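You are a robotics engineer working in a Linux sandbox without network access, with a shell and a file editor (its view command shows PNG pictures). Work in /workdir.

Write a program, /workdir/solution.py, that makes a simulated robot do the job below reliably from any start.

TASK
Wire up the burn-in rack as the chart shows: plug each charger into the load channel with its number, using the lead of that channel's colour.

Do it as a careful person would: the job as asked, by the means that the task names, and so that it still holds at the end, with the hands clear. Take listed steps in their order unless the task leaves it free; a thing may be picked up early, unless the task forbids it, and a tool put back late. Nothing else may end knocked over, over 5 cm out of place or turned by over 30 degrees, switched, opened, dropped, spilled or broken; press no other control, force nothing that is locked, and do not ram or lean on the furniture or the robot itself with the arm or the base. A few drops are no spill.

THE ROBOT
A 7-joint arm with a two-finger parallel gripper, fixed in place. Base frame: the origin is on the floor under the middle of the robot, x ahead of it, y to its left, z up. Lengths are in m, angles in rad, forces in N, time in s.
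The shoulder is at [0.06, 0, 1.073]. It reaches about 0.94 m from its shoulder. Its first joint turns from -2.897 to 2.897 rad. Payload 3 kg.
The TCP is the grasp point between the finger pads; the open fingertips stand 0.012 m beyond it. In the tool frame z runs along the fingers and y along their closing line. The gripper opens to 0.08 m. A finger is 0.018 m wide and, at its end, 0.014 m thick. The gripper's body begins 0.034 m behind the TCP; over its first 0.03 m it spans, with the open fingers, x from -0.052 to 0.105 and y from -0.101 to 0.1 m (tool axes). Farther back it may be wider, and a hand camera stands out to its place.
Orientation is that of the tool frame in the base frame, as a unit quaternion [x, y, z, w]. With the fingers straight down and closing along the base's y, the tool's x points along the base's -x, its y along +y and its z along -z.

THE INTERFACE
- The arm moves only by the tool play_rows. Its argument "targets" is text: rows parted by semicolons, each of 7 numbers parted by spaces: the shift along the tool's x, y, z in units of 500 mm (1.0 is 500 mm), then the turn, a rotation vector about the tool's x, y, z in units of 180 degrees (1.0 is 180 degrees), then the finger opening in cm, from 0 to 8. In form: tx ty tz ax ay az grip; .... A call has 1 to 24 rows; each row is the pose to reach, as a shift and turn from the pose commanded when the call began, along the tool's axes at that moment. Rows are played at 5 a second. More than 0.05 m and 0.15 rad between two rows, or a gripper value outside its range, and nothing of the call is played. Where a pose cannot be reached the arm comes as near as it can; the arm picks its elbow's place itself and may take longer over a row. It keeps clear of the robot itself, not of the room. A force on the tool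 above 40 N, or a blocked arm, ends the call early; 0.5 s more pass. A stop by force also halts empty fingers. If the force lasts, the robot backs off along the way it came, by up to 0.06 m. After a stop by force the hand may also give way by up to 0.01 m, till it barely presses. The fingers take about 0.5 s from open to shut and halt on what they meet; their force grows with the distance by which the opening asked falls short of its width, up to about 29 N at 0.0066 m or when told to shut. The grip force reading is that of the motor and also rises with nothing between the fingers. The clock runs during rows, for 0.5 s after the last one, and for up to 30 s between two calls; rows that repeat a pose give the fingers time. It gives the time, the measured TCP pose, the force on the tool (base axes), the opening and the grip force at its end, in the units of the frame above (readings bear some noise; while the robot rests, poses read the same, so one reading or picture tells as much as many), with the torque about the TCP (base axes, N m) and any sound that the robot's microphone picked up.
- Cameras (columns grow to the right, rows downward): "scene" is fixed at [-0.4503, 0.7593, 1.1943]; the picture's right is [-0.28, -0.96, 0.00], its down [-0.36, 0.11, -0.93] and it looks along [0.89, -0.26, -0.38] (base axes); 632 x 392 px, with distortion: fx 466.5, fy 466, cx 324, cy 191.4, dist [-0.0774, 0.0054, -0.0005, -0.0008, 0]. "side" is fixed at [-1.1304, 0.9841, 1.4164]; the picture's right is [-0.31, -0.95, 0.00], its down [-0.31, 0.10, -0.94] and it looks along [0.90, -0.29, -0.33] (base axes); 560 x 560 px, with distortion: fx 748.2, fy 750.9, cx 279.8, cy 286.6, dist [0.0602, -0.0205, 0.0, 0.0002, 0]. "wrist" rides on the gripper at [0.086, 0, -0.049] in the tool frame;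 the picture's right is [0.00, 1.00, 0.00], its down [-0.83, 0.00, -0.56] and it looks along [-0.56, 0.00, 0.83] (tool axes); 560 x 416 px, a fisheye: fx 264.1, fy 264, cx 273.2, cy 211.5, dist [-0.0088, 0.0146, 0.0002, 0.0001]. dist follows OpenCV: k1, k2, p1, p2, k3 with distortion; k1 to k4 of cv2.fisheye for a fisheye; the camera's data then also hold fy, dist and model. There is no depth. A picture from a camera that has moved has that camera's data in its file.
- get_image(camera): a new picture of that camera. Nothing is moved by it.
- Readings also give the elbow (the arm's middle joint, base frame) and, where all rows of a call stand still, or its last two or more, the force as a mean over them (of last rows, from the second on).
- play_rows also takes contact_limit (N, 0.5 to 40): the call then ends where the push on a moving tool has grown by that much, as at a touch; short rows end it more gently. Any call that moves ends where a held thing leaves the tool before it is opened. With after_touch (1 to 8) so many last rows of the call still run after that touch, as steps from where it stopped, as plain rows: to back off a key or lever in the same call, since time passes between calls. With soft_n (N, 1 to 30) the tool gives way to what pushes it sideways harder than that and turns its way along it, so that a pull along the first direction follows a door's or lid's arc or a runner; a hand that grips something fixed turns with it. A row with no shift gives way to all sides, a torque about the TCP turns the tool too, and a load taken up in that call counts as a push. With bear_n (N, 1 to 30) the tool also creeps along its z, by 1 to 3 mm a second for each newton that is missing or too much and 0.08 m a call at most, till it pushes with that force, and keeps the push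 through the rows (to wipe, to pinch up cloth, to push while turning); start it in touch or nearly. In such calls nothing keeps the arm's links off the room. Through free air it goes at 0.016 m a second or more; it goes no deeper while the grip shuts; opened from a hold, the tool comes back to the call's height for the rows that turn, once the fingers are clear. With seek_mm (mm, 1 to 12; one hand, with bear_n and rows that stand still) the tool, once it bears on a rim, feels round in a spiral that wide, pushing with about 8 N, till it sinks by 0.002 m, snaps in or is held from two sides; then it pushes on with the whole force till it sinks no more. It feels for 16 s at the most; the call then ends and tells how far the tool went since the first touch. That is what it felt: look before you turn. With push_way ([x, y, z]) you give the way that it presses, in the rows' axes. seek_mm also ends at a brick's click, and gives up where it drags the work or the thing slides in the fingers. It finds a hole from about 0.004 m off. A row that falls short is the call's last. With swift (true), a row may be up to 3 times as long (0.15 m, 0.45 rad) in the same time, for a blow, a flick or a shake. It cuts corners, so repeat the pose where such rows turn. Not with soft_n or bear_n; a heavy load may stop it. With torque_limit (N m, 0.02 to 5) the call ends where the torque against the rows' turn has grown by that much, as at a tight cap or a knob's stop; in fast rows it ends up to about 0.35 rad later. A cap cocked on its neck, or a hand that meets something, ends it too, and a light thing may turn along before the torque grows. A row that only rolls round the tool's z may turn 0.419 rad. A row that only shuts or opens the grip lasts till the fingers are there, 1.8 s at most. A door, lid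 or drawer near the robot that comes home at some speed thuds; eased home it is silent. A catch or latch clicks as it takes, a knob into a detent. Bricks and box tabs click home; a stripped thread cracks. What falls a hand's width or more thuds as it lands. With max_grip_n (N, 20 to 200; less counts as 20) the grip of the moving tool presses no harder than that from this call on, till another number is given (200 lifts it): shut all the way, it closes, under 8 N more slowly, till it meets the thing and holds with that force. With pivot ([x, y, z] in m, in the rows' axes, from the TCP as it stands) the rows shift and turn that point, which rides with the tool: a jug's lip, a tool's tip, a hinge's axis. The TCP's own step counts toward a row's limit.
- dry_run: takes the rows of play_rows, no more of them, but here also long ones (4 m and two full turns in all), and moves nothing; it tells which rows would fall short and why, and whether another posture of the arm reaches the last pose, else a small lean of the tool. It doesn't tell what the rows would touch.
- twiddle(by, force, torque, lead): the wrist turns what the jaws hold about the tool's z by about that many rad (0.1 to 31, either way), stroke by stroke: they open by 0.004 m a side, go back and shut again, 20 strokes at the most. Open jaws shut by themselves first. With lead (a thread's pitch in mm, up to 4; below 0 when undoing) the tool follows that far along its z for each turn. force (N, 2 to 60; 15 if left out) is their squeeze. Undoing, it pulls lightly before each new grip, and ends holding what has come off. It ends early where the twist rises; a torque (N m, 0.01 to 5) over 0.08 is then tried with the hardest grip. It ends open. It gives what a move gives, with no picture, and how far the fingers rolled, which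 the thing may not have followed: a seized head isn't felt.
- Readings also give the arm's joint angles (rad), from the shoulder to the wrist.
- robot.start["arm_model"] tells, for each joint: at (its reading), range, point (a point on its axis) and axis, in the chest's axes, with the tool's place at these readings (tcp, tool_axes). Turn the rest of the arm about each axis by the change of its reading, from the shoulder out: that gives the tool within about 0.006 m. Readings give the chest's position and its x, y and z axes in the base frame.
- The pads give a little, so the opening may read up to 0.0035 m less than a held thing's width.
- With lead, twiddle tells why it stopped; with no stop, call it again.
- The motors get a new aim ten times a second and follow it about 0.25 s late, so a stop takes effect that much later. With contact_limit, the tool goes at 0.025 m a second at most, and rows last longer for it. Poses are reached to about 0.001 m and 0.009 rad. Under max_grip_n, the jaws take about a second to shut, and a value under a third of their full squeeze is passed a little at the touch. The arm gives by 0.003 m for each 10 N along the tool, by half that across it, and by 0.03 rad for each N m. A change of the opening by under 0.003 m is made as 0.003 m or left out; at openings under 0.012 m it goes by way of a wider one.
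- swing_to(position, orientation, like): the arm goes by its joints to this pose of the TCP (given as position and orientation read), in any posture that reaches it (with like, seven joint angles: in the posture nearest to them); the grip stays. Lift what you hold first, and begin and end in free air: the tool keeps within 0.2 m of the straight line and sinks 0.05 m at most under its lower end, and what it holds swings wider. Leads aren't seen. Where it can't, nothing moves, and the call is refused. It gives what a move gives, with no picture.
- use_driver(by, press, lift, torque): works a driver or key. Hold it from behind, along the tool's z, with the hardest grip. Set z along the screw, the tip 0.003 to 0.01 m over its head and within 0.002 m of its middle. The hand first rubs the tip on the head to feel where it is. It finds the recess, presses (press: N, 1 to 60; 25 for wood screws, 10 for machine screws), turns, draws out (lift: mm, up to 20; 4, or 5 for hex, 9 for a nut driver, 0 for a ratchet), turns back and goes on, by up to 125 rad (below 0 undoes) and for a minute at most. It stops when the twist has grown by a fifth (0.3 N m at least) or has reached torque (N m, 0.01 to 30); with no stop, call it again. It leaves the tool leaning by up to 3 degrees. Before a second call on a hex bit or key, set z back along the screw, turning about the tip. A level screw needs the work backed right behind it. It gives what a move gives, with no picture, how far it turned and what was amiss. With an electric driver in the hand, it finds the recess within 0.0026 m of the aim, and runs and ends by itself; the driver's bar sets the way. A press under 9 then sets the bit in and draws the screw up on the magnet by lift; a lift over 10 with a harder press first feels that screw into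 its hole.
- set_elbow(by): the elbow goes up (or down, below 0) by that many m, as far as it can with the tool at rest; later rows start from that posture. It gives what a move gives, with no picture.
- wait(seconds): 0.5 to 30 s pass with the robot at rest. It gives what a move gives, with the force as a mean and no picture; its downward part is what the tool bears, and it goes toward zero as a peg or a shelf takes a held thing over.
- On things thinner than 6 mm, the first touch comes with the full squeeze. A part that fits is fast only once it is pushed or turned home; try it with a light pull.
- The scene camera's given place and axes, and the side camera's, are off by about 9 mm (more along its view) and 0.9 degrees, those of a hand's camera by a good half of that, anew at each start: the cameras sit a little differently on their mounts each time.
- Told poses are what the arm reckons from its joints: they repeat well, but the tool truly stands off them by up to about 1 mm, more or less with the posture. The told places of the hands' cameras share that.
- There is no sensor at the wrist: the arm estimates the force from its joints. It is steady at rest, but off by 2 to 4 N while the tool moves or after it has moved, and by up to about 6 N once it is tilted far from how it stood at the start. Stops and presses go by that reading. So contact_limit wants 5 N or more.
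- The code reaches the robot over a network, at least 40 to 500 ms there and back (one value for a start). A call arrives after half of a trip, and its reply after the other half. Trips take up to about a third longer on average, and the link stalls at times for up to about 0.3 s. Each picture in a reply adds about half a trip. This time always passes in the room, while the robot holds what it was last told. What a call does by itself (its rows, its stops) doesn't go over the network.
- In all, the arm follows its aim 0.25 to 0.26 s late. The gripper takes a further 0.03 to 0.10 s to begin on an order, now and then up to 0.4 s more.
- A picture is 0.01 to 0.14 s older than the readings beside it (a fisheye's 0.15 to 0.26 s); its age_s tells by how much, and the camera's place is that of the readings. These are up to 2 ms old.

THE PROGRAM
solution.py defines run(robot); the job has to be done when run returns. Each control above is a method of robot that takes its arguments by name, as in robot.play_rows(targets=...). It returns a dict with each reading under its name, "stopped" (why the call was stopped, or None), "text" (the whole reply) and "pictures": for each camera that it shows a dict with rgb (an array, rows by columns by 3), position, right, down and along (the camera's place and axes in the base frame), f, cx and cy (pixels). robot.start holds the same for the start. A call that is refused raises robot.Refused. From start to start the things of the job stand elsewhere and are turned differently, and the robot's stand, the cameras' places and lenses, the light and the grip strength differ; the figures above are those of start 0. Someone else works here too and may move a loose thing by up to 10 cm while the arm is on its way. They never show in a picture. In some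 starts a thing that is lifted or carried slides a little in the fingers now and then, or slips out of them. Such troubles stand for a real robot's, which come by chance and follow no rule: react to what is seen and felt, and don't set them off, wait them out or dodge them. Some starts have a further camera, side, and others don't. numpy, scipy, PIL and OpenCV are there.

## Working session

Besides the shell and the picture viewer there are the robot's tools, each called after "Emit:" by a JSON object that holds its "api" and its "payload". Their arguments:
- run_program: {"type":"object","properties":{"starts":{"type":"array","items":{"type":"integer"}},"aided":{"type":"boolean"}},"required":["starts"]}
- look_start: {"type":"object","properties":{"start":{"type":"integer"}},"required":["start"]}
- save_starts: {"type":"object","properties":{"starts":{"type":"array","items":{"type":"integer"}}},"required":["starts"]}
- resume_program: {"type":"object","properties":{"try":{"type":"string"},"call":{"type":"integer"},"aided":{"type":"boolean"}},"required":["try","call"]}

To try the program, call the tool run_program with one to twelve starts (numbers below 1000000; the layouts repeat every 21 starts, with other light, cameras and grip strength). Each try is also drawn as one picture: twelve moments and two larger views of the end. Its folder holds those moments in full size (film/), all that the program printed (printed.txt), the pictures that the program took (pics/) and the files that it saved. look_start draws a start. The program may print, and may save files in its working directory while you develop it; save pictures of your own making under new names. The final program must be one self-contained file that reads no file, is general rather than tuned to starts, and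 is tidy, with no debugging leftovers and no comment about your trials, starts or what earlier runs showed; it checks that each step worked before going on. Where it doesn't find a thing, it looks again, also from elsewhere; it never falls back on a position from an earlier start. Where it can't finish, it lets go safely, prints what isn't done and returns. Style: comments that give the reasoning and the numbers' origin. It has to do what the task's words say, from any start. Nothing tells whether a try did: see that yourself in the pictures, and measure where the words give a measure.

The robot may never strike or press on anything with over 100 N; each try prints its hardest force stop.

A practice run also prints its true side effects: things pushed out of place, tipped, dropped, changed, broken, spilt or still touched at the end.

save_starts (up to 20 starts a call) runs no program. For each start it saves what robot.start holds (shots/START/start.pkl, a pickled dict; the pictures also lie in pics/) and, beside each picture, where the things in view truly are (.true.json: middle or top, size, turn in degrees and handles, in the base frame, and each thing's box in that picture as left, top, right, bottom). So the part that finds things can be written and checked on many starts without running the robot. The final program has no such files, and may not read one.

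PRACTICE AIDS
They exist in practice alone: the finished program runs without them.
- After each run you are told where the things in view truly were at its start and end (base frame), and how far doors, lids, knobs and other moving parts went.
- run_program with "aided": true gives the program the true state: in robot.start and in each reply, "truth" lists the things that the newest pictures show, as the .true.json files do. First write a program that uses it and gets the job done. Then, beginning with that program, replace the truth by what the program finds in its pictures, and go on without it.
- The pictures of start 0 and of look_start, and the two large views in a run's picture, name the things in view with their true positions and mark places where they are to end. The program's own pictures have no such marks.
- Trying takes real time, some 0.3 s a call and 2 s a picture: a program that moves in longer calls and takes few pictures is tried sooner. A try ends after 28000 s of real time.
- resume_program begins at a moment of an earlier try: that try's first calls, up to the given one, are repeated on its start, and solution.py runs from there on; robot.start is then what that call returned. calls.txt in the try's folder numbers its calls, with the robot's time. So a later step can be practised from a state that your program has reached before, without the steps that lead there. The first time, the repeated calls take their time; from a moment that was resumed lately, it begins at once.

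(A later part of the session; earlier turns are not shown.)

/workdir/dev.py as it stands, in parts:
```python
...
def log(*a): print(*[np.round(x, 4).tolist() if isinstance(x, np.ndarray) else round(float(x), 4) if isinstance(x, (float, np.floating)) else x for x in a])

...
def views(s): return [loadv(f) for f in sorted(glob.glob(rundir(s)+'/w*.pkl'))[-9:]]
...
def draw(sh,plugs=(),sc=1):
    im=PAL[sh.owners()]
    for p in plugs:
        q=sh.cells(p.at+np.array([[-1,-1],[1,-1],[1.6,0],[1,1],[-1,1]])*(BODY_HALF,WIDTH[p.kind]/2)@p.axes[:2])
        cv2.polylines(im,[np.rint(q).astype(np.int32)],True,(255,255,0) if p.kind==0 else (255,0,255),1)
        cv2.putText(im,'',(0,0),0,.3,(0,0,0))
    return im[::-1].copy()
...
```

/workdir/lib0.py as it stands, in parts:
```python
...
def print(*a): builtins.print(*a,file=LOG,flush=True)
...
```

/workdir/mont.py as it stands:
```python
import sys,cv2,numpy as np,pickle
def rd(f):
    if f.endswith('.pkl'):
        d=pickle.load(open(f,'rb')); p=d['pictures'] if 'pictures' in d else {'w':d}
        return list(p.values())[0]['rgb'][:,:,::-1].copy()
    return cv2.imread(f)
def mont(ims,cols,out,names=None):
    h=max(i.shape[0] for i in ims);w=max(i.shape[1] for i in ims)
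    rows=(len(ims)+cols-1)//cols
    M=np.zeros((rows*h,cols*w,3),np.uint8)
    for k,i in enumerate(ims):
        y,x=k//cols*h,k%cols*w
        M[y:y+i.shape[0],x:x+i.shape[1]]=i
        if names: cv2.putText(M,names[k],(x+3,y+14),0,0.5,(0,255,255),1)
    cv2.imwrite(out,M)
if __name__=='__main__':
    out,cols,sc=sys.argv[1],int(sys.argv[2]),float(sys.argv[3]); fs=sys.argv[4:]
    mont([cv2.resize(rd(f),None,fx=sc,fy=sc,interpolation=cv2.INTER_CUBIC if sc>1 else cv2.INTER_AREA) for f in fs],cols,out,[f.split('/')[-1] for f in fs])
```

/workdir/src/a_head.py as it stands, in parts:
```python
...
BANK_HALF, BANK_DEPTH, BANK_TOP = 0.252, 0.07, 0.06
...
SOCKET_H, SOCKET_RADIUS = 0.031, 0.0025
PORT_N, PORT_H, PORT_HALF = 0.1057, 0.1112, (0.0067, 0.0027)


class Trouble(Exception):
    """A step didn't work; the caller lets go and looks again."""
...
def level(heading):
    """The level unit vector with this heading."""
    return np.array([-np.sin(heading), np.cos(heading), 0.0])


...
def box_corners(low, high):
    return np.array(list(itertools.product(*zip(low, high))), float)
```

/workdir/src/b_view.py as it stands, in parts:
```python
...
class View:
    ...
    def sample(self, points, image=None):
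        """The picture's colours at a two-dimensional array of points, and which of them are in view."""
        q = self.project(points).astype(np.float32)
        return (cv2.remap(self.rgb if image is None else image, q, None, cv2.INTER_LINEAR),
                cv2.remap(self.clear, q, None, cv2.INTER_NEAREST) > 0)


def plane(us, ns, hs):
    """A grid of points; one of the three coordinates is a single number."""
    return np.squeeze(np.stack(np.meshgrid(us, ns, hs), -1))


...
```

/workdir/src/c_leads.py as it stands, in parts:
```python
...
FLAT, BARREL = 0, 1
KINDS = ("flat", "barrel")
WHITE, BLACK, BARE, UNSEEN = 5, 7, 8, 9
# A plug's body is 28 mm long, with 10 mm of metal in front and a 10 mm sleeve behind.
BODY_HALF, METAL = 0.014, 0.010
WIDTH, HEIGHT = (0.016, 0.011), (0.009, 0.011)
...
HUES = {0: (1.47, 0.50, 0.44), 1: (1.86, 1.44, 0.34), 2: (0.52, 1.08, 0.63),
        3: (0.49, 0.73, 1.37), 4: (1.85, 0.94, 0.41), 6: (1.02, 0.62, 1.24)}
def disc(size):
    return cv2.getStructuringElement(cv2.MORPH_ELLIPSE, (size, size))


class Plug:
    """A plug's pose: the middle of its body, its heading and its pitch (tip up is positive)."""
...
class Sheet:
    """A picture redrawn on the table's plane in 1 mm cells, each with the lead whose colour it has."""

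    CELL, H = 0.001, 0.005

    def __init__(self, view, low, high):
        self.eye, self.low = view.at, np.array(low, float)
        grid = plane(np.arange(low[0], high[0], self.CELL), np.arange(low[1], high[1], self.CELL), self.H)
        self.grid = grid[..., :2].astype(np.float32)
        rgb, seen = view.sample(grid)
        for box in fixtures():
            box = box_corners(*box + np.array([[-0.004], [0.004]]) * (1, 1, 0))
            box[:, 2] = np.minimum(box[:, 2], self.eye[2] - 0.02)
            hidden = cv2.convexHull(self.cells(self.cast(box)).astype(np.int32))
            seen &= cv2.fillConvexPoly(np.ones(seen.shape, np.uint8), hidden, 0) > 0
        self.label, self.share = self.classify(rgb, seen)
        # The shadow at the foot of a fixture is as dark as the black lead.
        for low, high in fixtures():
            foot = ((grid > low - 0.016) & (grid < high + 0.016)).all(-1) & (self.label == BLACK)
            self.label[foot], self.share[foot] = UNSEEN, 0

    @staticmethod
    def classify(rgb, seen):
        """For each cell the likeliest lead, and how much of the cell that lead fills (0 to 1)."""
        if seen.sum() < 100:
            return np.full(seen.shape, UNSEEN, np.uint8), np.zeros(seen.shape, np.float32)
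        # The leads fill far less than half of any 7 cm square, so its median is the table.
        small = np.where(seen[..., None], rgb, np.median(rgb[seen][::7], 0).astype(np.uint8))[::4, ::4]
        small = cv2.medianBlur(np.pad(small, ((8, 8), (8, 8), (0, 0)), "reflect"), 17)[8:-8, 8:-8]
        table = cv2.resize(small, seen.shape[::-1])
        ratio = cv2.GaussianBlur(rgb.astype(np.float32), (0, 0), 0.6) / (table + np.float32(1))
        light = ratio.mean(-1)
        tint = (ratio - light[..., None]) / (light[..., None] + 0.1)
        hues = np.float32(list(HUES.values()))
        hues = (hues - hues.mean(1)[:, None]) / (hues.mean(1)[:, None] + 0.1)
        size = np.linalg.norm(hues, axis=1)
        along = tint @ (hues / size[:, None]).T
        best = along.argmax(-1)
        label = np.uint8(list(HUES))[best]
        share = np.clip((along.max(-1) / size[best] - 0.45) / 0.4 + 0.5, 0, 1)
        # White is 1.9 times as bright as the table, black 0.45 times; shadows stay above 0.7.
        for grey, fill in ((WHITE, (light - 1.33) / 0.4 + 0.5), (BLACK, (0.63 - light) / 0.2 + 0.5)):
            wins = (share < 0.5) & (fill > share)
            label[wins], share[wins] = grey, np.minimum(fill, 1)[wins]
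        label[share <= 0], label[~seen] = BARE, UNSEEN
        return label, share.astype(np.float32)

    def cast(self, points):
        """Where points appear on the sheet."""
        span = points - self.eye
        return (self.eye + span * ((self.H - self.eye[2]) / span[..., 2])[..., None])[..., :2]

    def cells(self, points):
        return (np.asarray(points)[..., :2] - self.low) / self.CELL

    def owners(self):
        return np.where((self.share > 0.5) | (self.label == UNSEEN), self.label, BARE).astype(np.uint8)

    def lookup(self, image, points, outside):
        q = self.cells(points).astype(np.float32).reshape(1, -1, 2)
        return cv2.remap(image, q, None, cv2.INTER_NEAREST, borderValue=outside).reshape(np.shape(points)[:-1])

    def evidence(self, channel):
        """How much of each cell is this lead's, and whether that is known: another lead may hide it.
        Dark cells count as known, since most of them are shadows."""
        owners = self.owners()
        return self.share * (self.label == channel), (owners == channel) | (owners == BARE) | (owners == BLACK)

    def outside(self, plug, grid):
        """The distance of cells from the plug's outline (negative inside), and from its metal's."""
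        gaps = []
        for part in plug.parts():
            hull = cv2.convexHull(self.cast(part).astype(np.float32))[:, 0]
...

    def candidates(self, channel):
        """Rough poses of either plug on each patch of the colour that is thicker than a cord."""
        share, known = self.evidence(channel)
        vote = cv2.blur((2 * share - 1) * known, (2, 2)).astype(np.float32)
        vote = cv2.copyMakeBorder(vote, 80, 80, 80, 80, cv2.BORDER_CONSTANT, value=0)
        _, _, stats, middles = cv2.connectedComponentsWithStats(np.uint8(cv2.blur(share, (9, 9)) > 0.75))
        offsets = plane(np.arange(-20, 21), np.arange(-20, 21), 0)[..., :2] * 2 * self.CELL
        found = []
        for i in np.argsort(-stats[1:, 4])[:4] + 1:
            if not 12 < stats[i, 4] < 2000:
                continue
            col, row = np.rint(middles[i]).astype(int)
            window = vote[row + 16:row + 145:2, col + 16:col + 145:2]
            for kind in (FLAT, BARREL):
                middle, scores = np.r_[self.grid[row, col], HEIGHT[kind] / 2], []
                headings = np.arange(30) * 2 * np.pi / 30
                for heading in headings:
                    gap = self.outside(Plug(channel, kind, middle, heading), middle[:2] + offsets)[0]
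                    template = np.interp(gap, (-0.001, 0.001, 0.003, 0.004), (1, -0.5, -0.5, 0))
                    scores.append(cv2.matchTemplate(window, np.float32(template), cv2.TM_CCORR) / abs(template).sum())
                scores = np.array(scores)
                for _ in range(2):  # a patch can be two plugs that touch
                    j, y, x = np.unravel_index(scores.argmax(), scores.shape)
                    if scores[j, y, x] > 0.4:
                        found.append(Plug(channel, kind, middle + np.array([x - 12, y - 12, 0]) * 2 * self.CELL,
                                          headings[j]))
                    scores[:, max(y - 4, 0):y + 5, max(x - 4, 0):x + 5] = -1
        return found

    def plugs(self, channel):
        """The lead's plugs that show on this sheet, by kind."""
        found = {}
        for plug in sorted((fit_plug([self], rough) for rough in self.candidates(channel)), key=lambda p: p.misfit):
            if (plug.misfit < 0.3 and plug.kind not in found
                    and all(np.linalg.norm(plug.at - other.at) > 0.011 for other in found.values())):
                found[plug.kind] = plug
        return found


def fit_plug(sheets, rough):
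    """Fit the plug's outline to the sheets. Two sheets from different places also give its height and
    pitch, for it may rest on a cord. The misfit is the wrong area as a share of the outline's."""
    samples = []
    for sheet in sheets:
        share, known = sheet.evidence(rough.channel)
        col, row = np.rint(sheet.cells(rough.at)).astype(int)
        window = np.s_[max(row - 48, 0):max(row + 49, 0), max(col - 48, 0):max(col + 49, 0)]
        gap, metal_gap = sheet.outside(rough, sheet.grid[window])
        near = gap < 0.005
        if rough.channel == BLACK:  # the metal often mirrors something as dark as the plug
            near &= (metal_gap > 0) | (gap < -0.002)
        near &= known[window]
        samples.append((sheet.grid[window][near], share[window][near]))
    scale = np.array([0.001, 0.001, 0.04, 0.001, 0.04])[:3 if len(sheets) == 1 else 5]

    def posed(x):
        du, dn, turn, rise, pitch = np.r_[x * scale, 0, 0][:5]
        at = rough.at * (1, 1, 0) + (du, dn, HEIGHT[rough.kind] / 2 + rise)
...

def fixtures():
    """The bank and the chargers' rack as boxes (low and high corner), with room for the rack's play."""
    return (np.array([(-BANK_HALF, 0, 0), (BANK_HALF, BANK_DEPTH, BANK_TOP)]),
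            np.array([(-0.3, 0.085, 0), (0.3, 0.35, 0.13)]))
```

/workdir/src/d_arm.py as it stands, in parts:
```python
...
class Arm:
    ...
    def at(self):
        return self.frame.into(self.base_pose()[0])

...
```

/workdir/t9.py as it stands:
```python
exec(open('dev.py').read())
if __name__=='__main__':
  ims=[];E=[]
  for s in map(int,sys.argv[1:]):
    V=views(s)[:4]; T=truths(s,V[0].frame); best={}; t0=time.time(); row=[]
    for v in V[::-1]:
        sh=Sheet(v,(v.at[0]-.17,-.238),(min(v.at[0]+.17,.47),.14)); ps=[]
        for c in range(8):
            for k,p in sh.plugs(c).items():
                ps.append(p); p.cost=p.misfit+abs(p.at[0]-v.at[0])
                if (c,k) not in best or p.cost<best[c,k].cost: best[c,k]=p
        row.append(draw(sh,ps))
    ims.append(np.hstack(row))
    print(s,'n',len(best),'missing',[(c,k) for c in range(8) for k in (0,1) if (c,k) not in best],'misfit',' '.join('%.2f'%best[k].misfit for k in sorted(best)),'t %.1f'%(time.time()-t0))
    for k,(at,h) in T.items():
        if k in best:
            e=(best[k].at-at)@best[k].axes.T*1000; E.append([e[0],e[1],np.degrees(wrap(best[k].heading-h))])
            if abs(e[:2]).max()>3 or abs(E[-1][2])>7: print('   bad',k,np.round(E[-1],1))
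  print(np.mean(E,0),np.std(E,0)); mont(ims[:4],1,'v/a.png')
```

View /workdir/v/a.png

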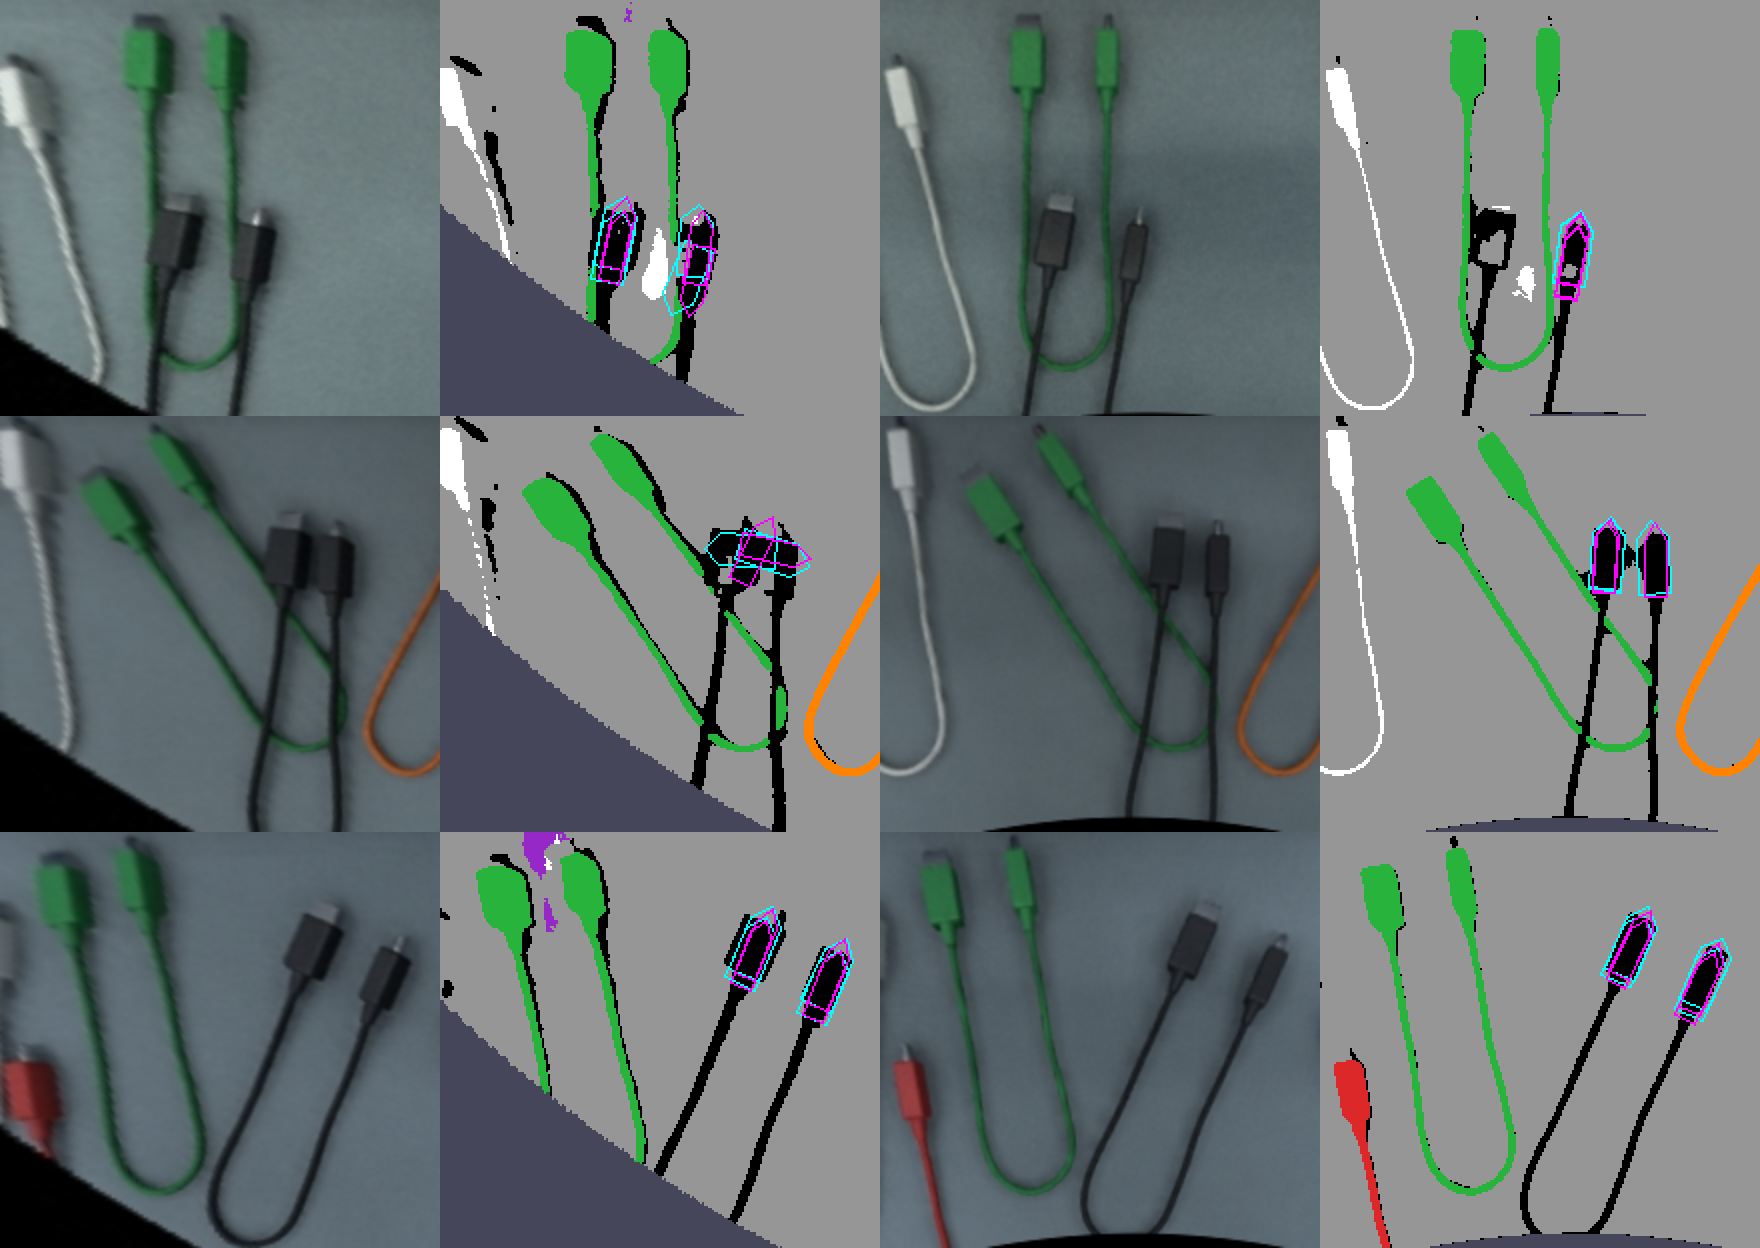

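```bash
cd /workdir && cat > t14.py <<'E'
exec(open('dev.py').read())
def table_of(rgb, seen):
    rgb=rgb.astype(np.float32)
    bare = seen
    for spread in (12, 4):
        small=lambda im: cv2.resize(im,None,fx=.25,fy=.25,interpolation=cv2.INTER_AREA)
        w=bare.astype(np.float32)+1e-3*seen+1e-9
        sm=lambda im: cv2.resize(cv2.GaussianBlur(small(im),(0,0),spread),seen.shape[::-1])
        table=sm(rgb*w[...,None])/sm(w)[...,None]
        odd=(abs(np.log((cv2.blur(rgb,(3,3))+1)/(table+1))).max(-1)>0.3)
        bare=seen&~(cv2.dilate(np.uint8(odd&seen),disc(11))>0)
    return table
A=[];B=[];Wt=[]
for s in range(21):
  for v in views(s)[1:3]+views(s)[5:8]:
    sh=Sheet(v,(v.at[0]-.12,-.235),(v.at[0]+.12,-.02))
    G=np.dstack([sh.grid,np.full(sh.grid.shape[:2],sh.H)]); rgb,seen=v.sample(G); seen&=sh.label!=UNSEEN
    ratio=cv2.GaussianBlur(rgb.astype(np.float32),(0,0),.8)/(table_of(rgb,seen)+1)
    for c in (5,7):
      for k,p in sh.plugs(c).items():
        gap,mg=sh.outside(p,sh.grid)
        a=ratio[(gap<-.0025)&seen]; b=ratio[(gap>.002)&(gap<.005)&(mg>.002)&seen&(np.linalg.norm(sh.grid-p.at[:2],axis=-1)<.016)&np.isin(sh.owners(),(BARE,BLACK))]
        if len(a)<10 or len(b)<10: continue
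        if c==7: A.append(a[::3]); 
        else: Wt.append(a[::3])
        B.append(b[::2])
A,B,Wt=map(np.concatenate,(A,B,Wt))
for n,X in (('black',A),('shadow',B),('white',Wt)):
    print(n,len(X),np.percentile(X.mean(1),[.5,5,50,95,99.5]).round(2),np.percentile(X[:,0]-X[:,1],[.5,5,50,95,99.5]).round(3),np.percentile(X[:,2]-X[:,1],[.5,5,50,95,99.5]).round(3))
im=np.zeros((600,600,3),np.uint8)
for X,ch in ((A,2),(B,1)):
    x=np.clip((X.mean(1)*500).astype(int),0,599); y=np.clip(((X[:,0]-X[:,1])*1500+300).astype(int),0,599); im[y,x,ch]=255
cv2.imwrite('v/a.png',im)
E
python3 t14.py
```

```text
black 9067 [0.16 0.25 0.41 0.5  0.57] [-0.025 -0.003  0.028  0.045  0.057] [-0.013 -0.002  0.008  0.019  0.029]
shadow 12950 [0.5  0.65 0.81 0.97 1.05] [-0.026 -0.012  0.001  0.036  0.075] [-0.046 -0.023 -0.001  0.009  0.017]
white 10453 [1.43 1.62 1.83 1.98 2.06] [0.112 0.141 0.175 0.198 0.209] [-0.104 -0.092 -0.071 -0.052 -0.027]
```

View /workdir/v/a.png

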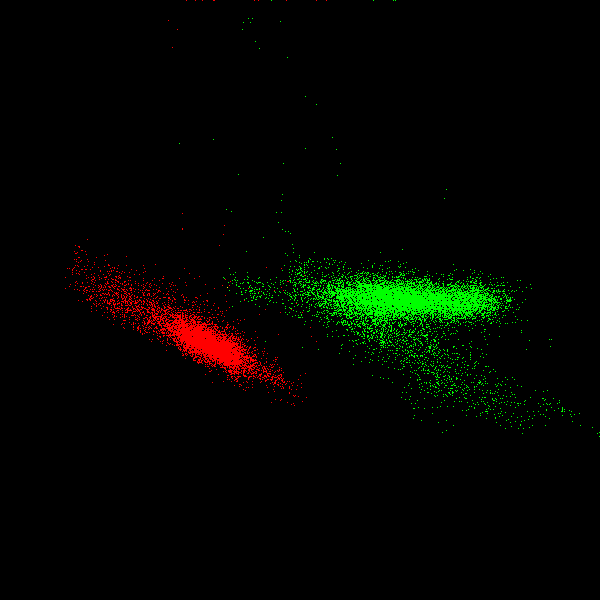

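```bash
cd /workdir && cat > t15.py <<'E'
exec(open('dev.py').read())
from mont import rd
ims=[cv2.resize(rd(f'runs/009_start0/{c}{k}plug_near.pkl')[190:400,170:380][::-1,::-1],None,fx=2.1,fy=2.1,interpolation=cv2.INTER_CUBIC) for k in ('flat','barrel') for c in ('red','green','yellow','orange')]
ims+=[cv2.resize(rd(f'runs/009_start0/{c}_{k}.pkl')[190:400,170:380][::-1,::-1],None,fx=2.1,fy=2.1,interpolation=cv2.INTER_CUBIC) for k in ('hang','turn') for c in ('red','green')]
mont(ims,4,'v/a.png')
E
python3 t15.py
```

```text
(no output)
```

View /workdir/v/a.png

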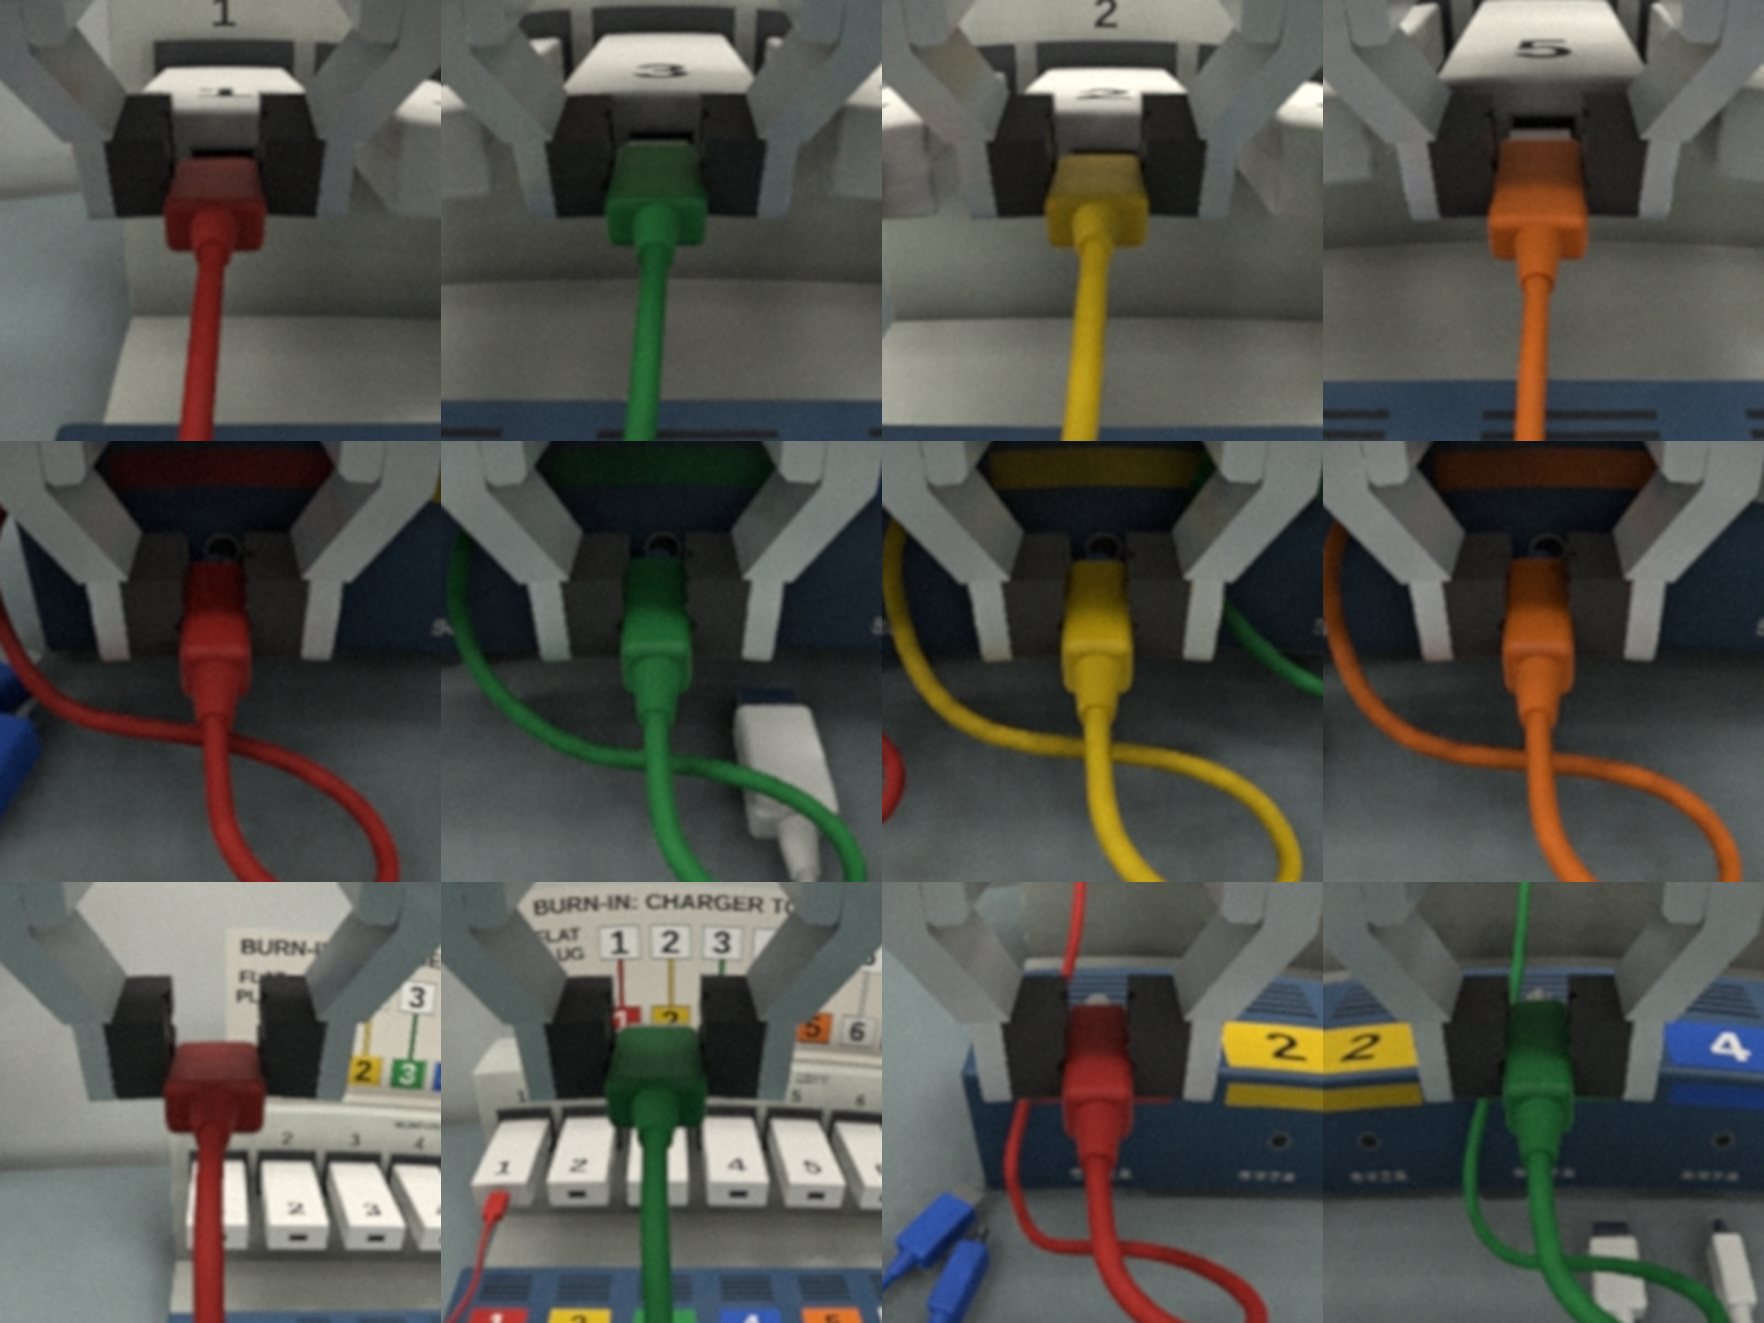

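```bash
cd /workdir && python3 - <<'E'
import re
s=open('src/c_leads.py').read()
a=s.index('    CELL, H = 0.001'); b=s.index('    def cast(')
s=s[:a]+'''    CELL, H = 0.001, 0.005
    # The part of the plane that is looked at: the table's front and both sides of the bank.
    LOW, HIGH = np.array([-0.5, -0.27]), np.array([0.5, 0.16])

    def __init__(self, view, middle, reach):
        self.eye = view.at
        self.low = np.clip(middle[:2] - reach, self.LOW, self.HIGH - 0.1)
        high = np.clip(middle[:2] + reach, self.LOW + 0.1, self.HIGH)
        grid = plane(np.arange(self.low[0], high[0], self.CELL), np.arange(self.low[1], high[1], self.CELL), self.H)
        self.grid = grid[..., :2].astype(np.float32)
        rgb, seen = view.sample(grid)
        for box in FIXTURES:
            box = box_corners(*box + np.array([[-0.004], [0.004]]) * (1, 1, 0))
            box[:, 2] = np.minimum(box[:, 2], self.eye[2] - 0.02)
            hidden = cv2.convexHull(self.cells(self.cast(box)).astype(np.int32))
            seen &= cv2.fillConvexPoly(np.ones(seen.shape, np.uint8), hidden, 0) > 0
        self.label, self.share = self.classify(*self.over_table(rgb, seen))
        # The shadow at the foot of a fixture is as dark as the black lead.
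        for low, high in FIXTURES:
            foot = ((grid > low - 0.016) & (grid < high + 0.016)).all(-1) & (self.label == BLACK)
            self.label[foot], self.share[foot] = UNSEEN, 0
        self.owners = np.where((self.share > 0.5) | (self.label == UNSEEN), self.label, BARE).astype(np.uint8)

    @staticmethod
    def over_table(rgb, seen):
        """Each cell's colour as a multiple of the bare table's around it, and which cells are table."""
        def spread(image, cells):
            small = cv2.resize(image, None, fx=0.25, fy=0.25, interpolation=cv2.INTER_AREA)
            return cv2.resize(cv2.GaussianBlur(small, (0, 0), cells / 4), seen.shape[::-1])

        rgb = cv2.GaussianBlur(rgb.astype(np.float32), (0, 0), 0.6) + 1
        table = np.median(rgb[seen][::7], 0) if seen.any() else np.float32(100)
        for limit, cells in ((0.45, 36), (0.3, 16)):
            odd = np.uint8(abs(np.log(rgb / table)).max(-1) > limit)
            weight = np.float32(seen & (cv2.dilate(odd * seen, disc(11)) == 0)) + np.float32(1e-4)
            table = spread(rgb * weight[..., None], cells) / spread(weight, cells)[..., None]
        # An odd patch wider than two plugs side by side is the floor or the tray.
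        floor = cv2.morphologyEx(odd | ~seen, cv2.MORPH_OPEN, np.ones((41, 41), np.uint8))
        return rgb / table, seen & (floor == 0)

    @staticmethod
    def classify(ratio, seen):
        """For each cell the likeliest lead, and how much of the cell that lead fills (0 to 1)."""
        light = ratio.mean(-1)
        tint = (ratio - light[..., None]) / (light[..., None] + 0.1)
        hues = np.float32(list(HUES.values()))
        hues = (hues - hues.mean(1)[:, None]) / (hues.mean(1)[:, None] + 0.1)
        size = np.linalg.norm(hues, axis=1)
        along = tint @ (hues / size[:, None]).T
        best = along.argmax(-1)
        label = np.uint8(list(HUES))[best]
        share = np.clip((along.max(-1) / size[best] - 0.45) / 0.4 + 0.5, 0, 1)
        # White is 1.8 times as bright as the table. Black is 0.25 to 0.55 times as bright, and its gloss
        # is a little redder than the table; shadows keep the table's tint and mostly stay above 0.6.
        dark = light - 2 * np.clip(ratio[..., 0] - ratio[..., 1], 0, 0.05)
        for grey, fill in ((WHITE, (light - 1.3) / 0.4 + 0.5), (BLACK, (0.56 - dark) / 0.2 + 0.5)):
            wins = (share < 0.5) & (fill > share)
            label[wins], share[wins] = grey, np.minimum(fill, 1)[wins]
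        label[share <= 0], label[~seen] = BARE, UNSEEN
        return label, share.astype(np.float32)

'''+s[b:]
s=s.replace('''    def owners(self):
        return np.where((self.share > 0.5) | (self.label == UNSEEN), self.label, BARE).astype(np.uint8)

''','')
s=s.replace('''        owners = self.owners()
        return self.share * (self.label == channel), (owners == channel) | (owners == BARE) | (owners == BLACK)''','''        return self.share * (self.label == channel), np.isin(self.owners, (channel, BARE, BLACK))''')
a=s.index('    def plugs('); b=s.index('def fit_plug')
s=s[:a]+'''    def plugs(self, channel, kinds=(FLAT, BARREL)):
        """The lead's plugs that show on this sheet, by kind: the choice with the least misfit in all.
        Good fits come to 0.04 to 0.15; a plug that is left out counts as 0.3."""
        fits = [fit_plug([self], rough) for rough in self.candidates(channel, kinds)]
        choices = [[None] + [plug for plug in fits if plug.kind == kind] for kind in kinds]
        best = min((pair for pair in itertools.product(*choices)
                    if len(pair) < 2 or None in pair or np.linalg.norm(pair[0].at - pair[1].at) > 0.011),
                   key=lambda pair: sum(plug.misfit if plug else 0.3 for plug in pair))
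        return {plug.kind: plug for plug in best if plug}

    def trace(self, plug, length):
        """Points 3 mm apart along the cord behind a plug, each with its heading toward the plug. Where
        another lead lies over the cord, the trace goes straight on."""
        share = cv2.GaussianBlur(self.evidence(plug.channel)[0], (0, 0), 1.5)
        at, heading = plug.at - level(plug.heading) * (BODY_HALF + SLEEVE), plug.heading
        turns, trail, lost = np.linspace(-0.6, 0.6, 25), [], 0
        while len(trail) * 0.003 < length and lost < 3:
            rays = np.array([at - np.outer(np.arange(3, 13) * 0.001, level(heading + turn)) for turn in turns])
            heading += 0.6 * turns[(self.lookup(share, rays, 0).mean(1) - 0.15 * abs(turns)).argmax()]
            at = at - 0.003 * level(heading)
            lost = lost + 1 if self.lookup(self.owners, at, UNSEEN) in (BARE, UNSEEN) else 0
            trail.append((at, heading))
        return trail[:len(trail) - lost]

    def clutter(self, plug=None):
        """What lies on each cell, apart from the given plug: nothing (0), a CORD or a LUMP."""
        owners = self.owners.copy()
        if plug:
            owners[np.minimum(*self.outside(plug, self.grid)) < 0.002] = BARE
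        bodies = sum(cv2.morphologyEx(np.uint8(owners == channel), cv2.MORPH_OPEN, disc(8)) for channel in range(8))
        # Near a plug's body even thin things stand high: they are its sleeve or its metal.
        return np.uint8(owners < BARE) * (CORD + (cv2.dilate(bodies, disc(19)) > 0)).astype(np.uint8)


'''+s[b:]
s=s.replace('def candidates(self, channel):','def candidates(self, channel, kinds):').replace('for kind in (FLAT, BARREL):\n                middle','for kind in kinds:\n                middle')
s=s.replace('''        near = gap < 0.005
''','''        # The cord tells front from back, so the lane ahead of the plug counts too.
        reverse = Plug(rough.channel, rough.kind, rough.at, rough.heading + np.pi)
        near = (gap < 0.005) | (sheet.outside(reverse, sheet.grid[window])[0] < 0.002)
''')
a=s.index('def fixtures()')
s=s[:a].rstrip()+'\n\n\n'
s=s.replace('BODY_HALF, METAL = 0.014, 0.010','BODY_HALF, METAL, SLEEVE = 0.014, 0.010, 0.010').replace('WHITE, BLACK, BARE, UNSEEN = 5, 7, 8, 9\n','WHITE, BLACK, BARE, UNSEEN = 5, 7, 8, 9\nCORD, LUMP = 1, 2\n')
open('src/c_leads.py','w').write(s)
s=open('src/a_head.py').read()
s=s.replace('''PORT_N, PORT_H, PORT_HALF = 0.1057, 0.1112, (0.0067, 0.0027)
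''','''PORT_N, PORT_H, PORT_HALF = 0.1057, 0.1112, (0.0067, 0.0027)
# The bank and the chargers as boxes (low and high corner), with room for the play between the two.
FIXTURES = np.array([[(-BANK_HALF, 0, 0), (BANK_HALF, BANK_DEPTH, BANK_TOP)], [(-0.3, 0.085, 0), (0.3, 0.35, 0.13)]])
''')
open('src/a_head.py','w').write(s)
s=open('dev.py').read().replace('sh.owners()','sh.owners'); open('dev.py','w').write(s)
s=open('t9.py').read().replace("Sheet(v,(v.at[0]-.17,-.238),(min(v.at[0]+.17,.47),.14))","Sheet(v,np.array([v.at[0],-0.05]),np.array([.18,.25]))").replace("row.append(draw(sh,ps))","im=draw(sh,ps)\n        for p in ps:\n            for at,h in sh.trace(p,0.14): x,y=sh.cells(at).astype(int); cv2.circle(im,(x,im.shape[0]-1-y),0,(255,255,0),1)\n        row.append(im)").replace("ims.append(np.hstack(row))","ims.append(np.hstack(row))").replace("mont(ims[:4],1,'v/a.png')","mont(ims[:3],1,'v/a%s.png'%sys.argv[1])")
open('t9.py','w').write(s)
E
(python3 t9.py 0 6 8 1 2 3 4 5 7 9 10 > /tmp/a.txt 2>&1 & python3 t9.py 11 14 16 12 13 15 17 18 19 20 > /tmp/b.txt 2>&1; wait; cat /tmp/a.txt /tmp/b.txt)
```

```text
0 n 16 missing [] misfit 0.05 0.08 0.05 0.04 0.05 0.06 0.05 0.09 0.05 0.07 0.04 0.06 0.04 0.06 0.05 0.06 t 3.8
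6 n 16 missing [] misfit 0.04 0.08 0.05 0.08 0.05 0.05 0.05 0.07 0.05 0.06 0.06 0.09 0.07 0.06 0.19 0.04 t 4.3
8 n 16 missing [] misfit 0.06 0.07 0.05 0.04 0.05 0.05 0.05 0.06 0.05 0.06 0.04 0.06 0.05 0.05 0.05 0.05 t 4.1
1 n 16 missing [] misfit 0.05 0.05 0.04 0.06 0.04 0.05 0.04 0.05 0.04 0.05 0.04 0.06 0.05 0.09 0.05 0.06 t 4.4
2 n 16 missing [] misfit 0.04 0.06 0.06 0.05 0.06 0.05 0.04 0.05 0.05 0.06 0.05 0.07 0.06 0.05 0.04 0.06 t 4.3
3 n 16 missing [] misfit 0.04 0.06 0.04 0.04 0.04 0.05 0.04 0.05 0.06 0.06 0.04 0.07 0.04 0.03 0.05 0.04 t 4.2
4 n 16 missing [] misfit 0.05 0.05 0.04 0.07 0.06 0.07 0.05 0.05 0.04 0.07 0.05 0.08 0.05 0.04 0.05 0.05 t 4.1
5 n 16 missing [] misfit 0.05 0.05 0.05 0.06 0.06 0.08 0.04 0.06 0.05 0.06 0.04 0.06 0.02 0.04 0.06 0.06 t 4.4
7 n 16 missing [] misfit 0.05 0.09 0.06 0.05 0.05 0.06 0.05 0.05 0.05 0.05 0.04 0.07 0.04 0.05 0.05 0.05 t 4.2
9 n 16 missing [] misfit 0.04 0.05 0.05 0.06 0.05 0.05 0.05 0.05 0.05 0.07 0.05 0.07 0.04 0.04 0.04 0.06 t 4.4
10 n 16 missing [] misfit 0.05 0.05 0.05 0.06 0.04 0.05 0.04 0.07 0.05 0.06 0.04 0.09 0.06 0.05 0.04 0.05 t 4.6
[ 0.21532234 -0.05891774  0.14797693] [0.63838518 0.57510814 0.61436639]
11 n 16 missing [] misfit 0.04 0.07 0.04 0.07 0.05 0.05 0.05 0.06 0.05 0.05 0.06 0.12 0.04 0.04 0.11 0.13 t 4.4
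14 n 16 missing [] misfit 0.06 0.06 0.04 0.07 0.05 0.05 0.05 0.06 0.05 0.07 0.05 0.08 0.04 0.08 0.05 0.05 t 4.8
16 n 16 missing [] misfit 0.05 0.05 0.03 0.03 0.04 0.06 0.04 0.05 0.05 0.09 0.04 0.06 0.05 0.08 0.07 0.06 t 4.3
12 n 16 missing [] misfit 0.05 0.05 0.05 0.05 0.04 0.06 0.04 0.06 0.04 0.05 0.05 0.05 0.04 0.04 0.04 0.04 t 4.3
13 n 16 missing [] misfit 0.05 0.07 0.04 0.04 0.05 0.05 0.04 0.04 0.05 0.05 0.06 0.08 0.04 0.03 0.05 0.06 t 4.1
15 n 16 missing [] misfit 0.05 0.06 0.04 0.05 0.05 0.06 0.04 0.06 0.05 0.05 0.06 0.07 0.05 0.04 0.03 0.04 t 4.8
17 n 16 missing [] misfit 0.05 0.06 0.04 0.05 0.05 0.06 0.05 0.05 0.04 0.05 0.04 0.05 0.05 0.05 0.04 0.06 t 4.3
18 n 16 missing [] misfit 0.05 0.07 0.04 0.04 0.05 0.05 0.04 0.06 0.05 0.06 0.06 0.07 0.04 0.04 0.05 0.05 t 4.2
19 n 16 missing [] misfit 0.05 0.07 0.06 0.06 0.05 0.06 0.04 0.06 0.05 0.06 0.05 0.06 0.05 0.04 0.05 0.06 t 4.3
20 n 16 missing [] misfit 0.05 0.05 0.05 0.05 0.04 0.05 0.05 0.05 0.04 0.06 0.06 0.07 0.04 0.06 0.05 0.05 t 4.4
[ 0.22951917 -0.05460042  0.22157034] [0.59196361 0.5474418  0.59098645]
```

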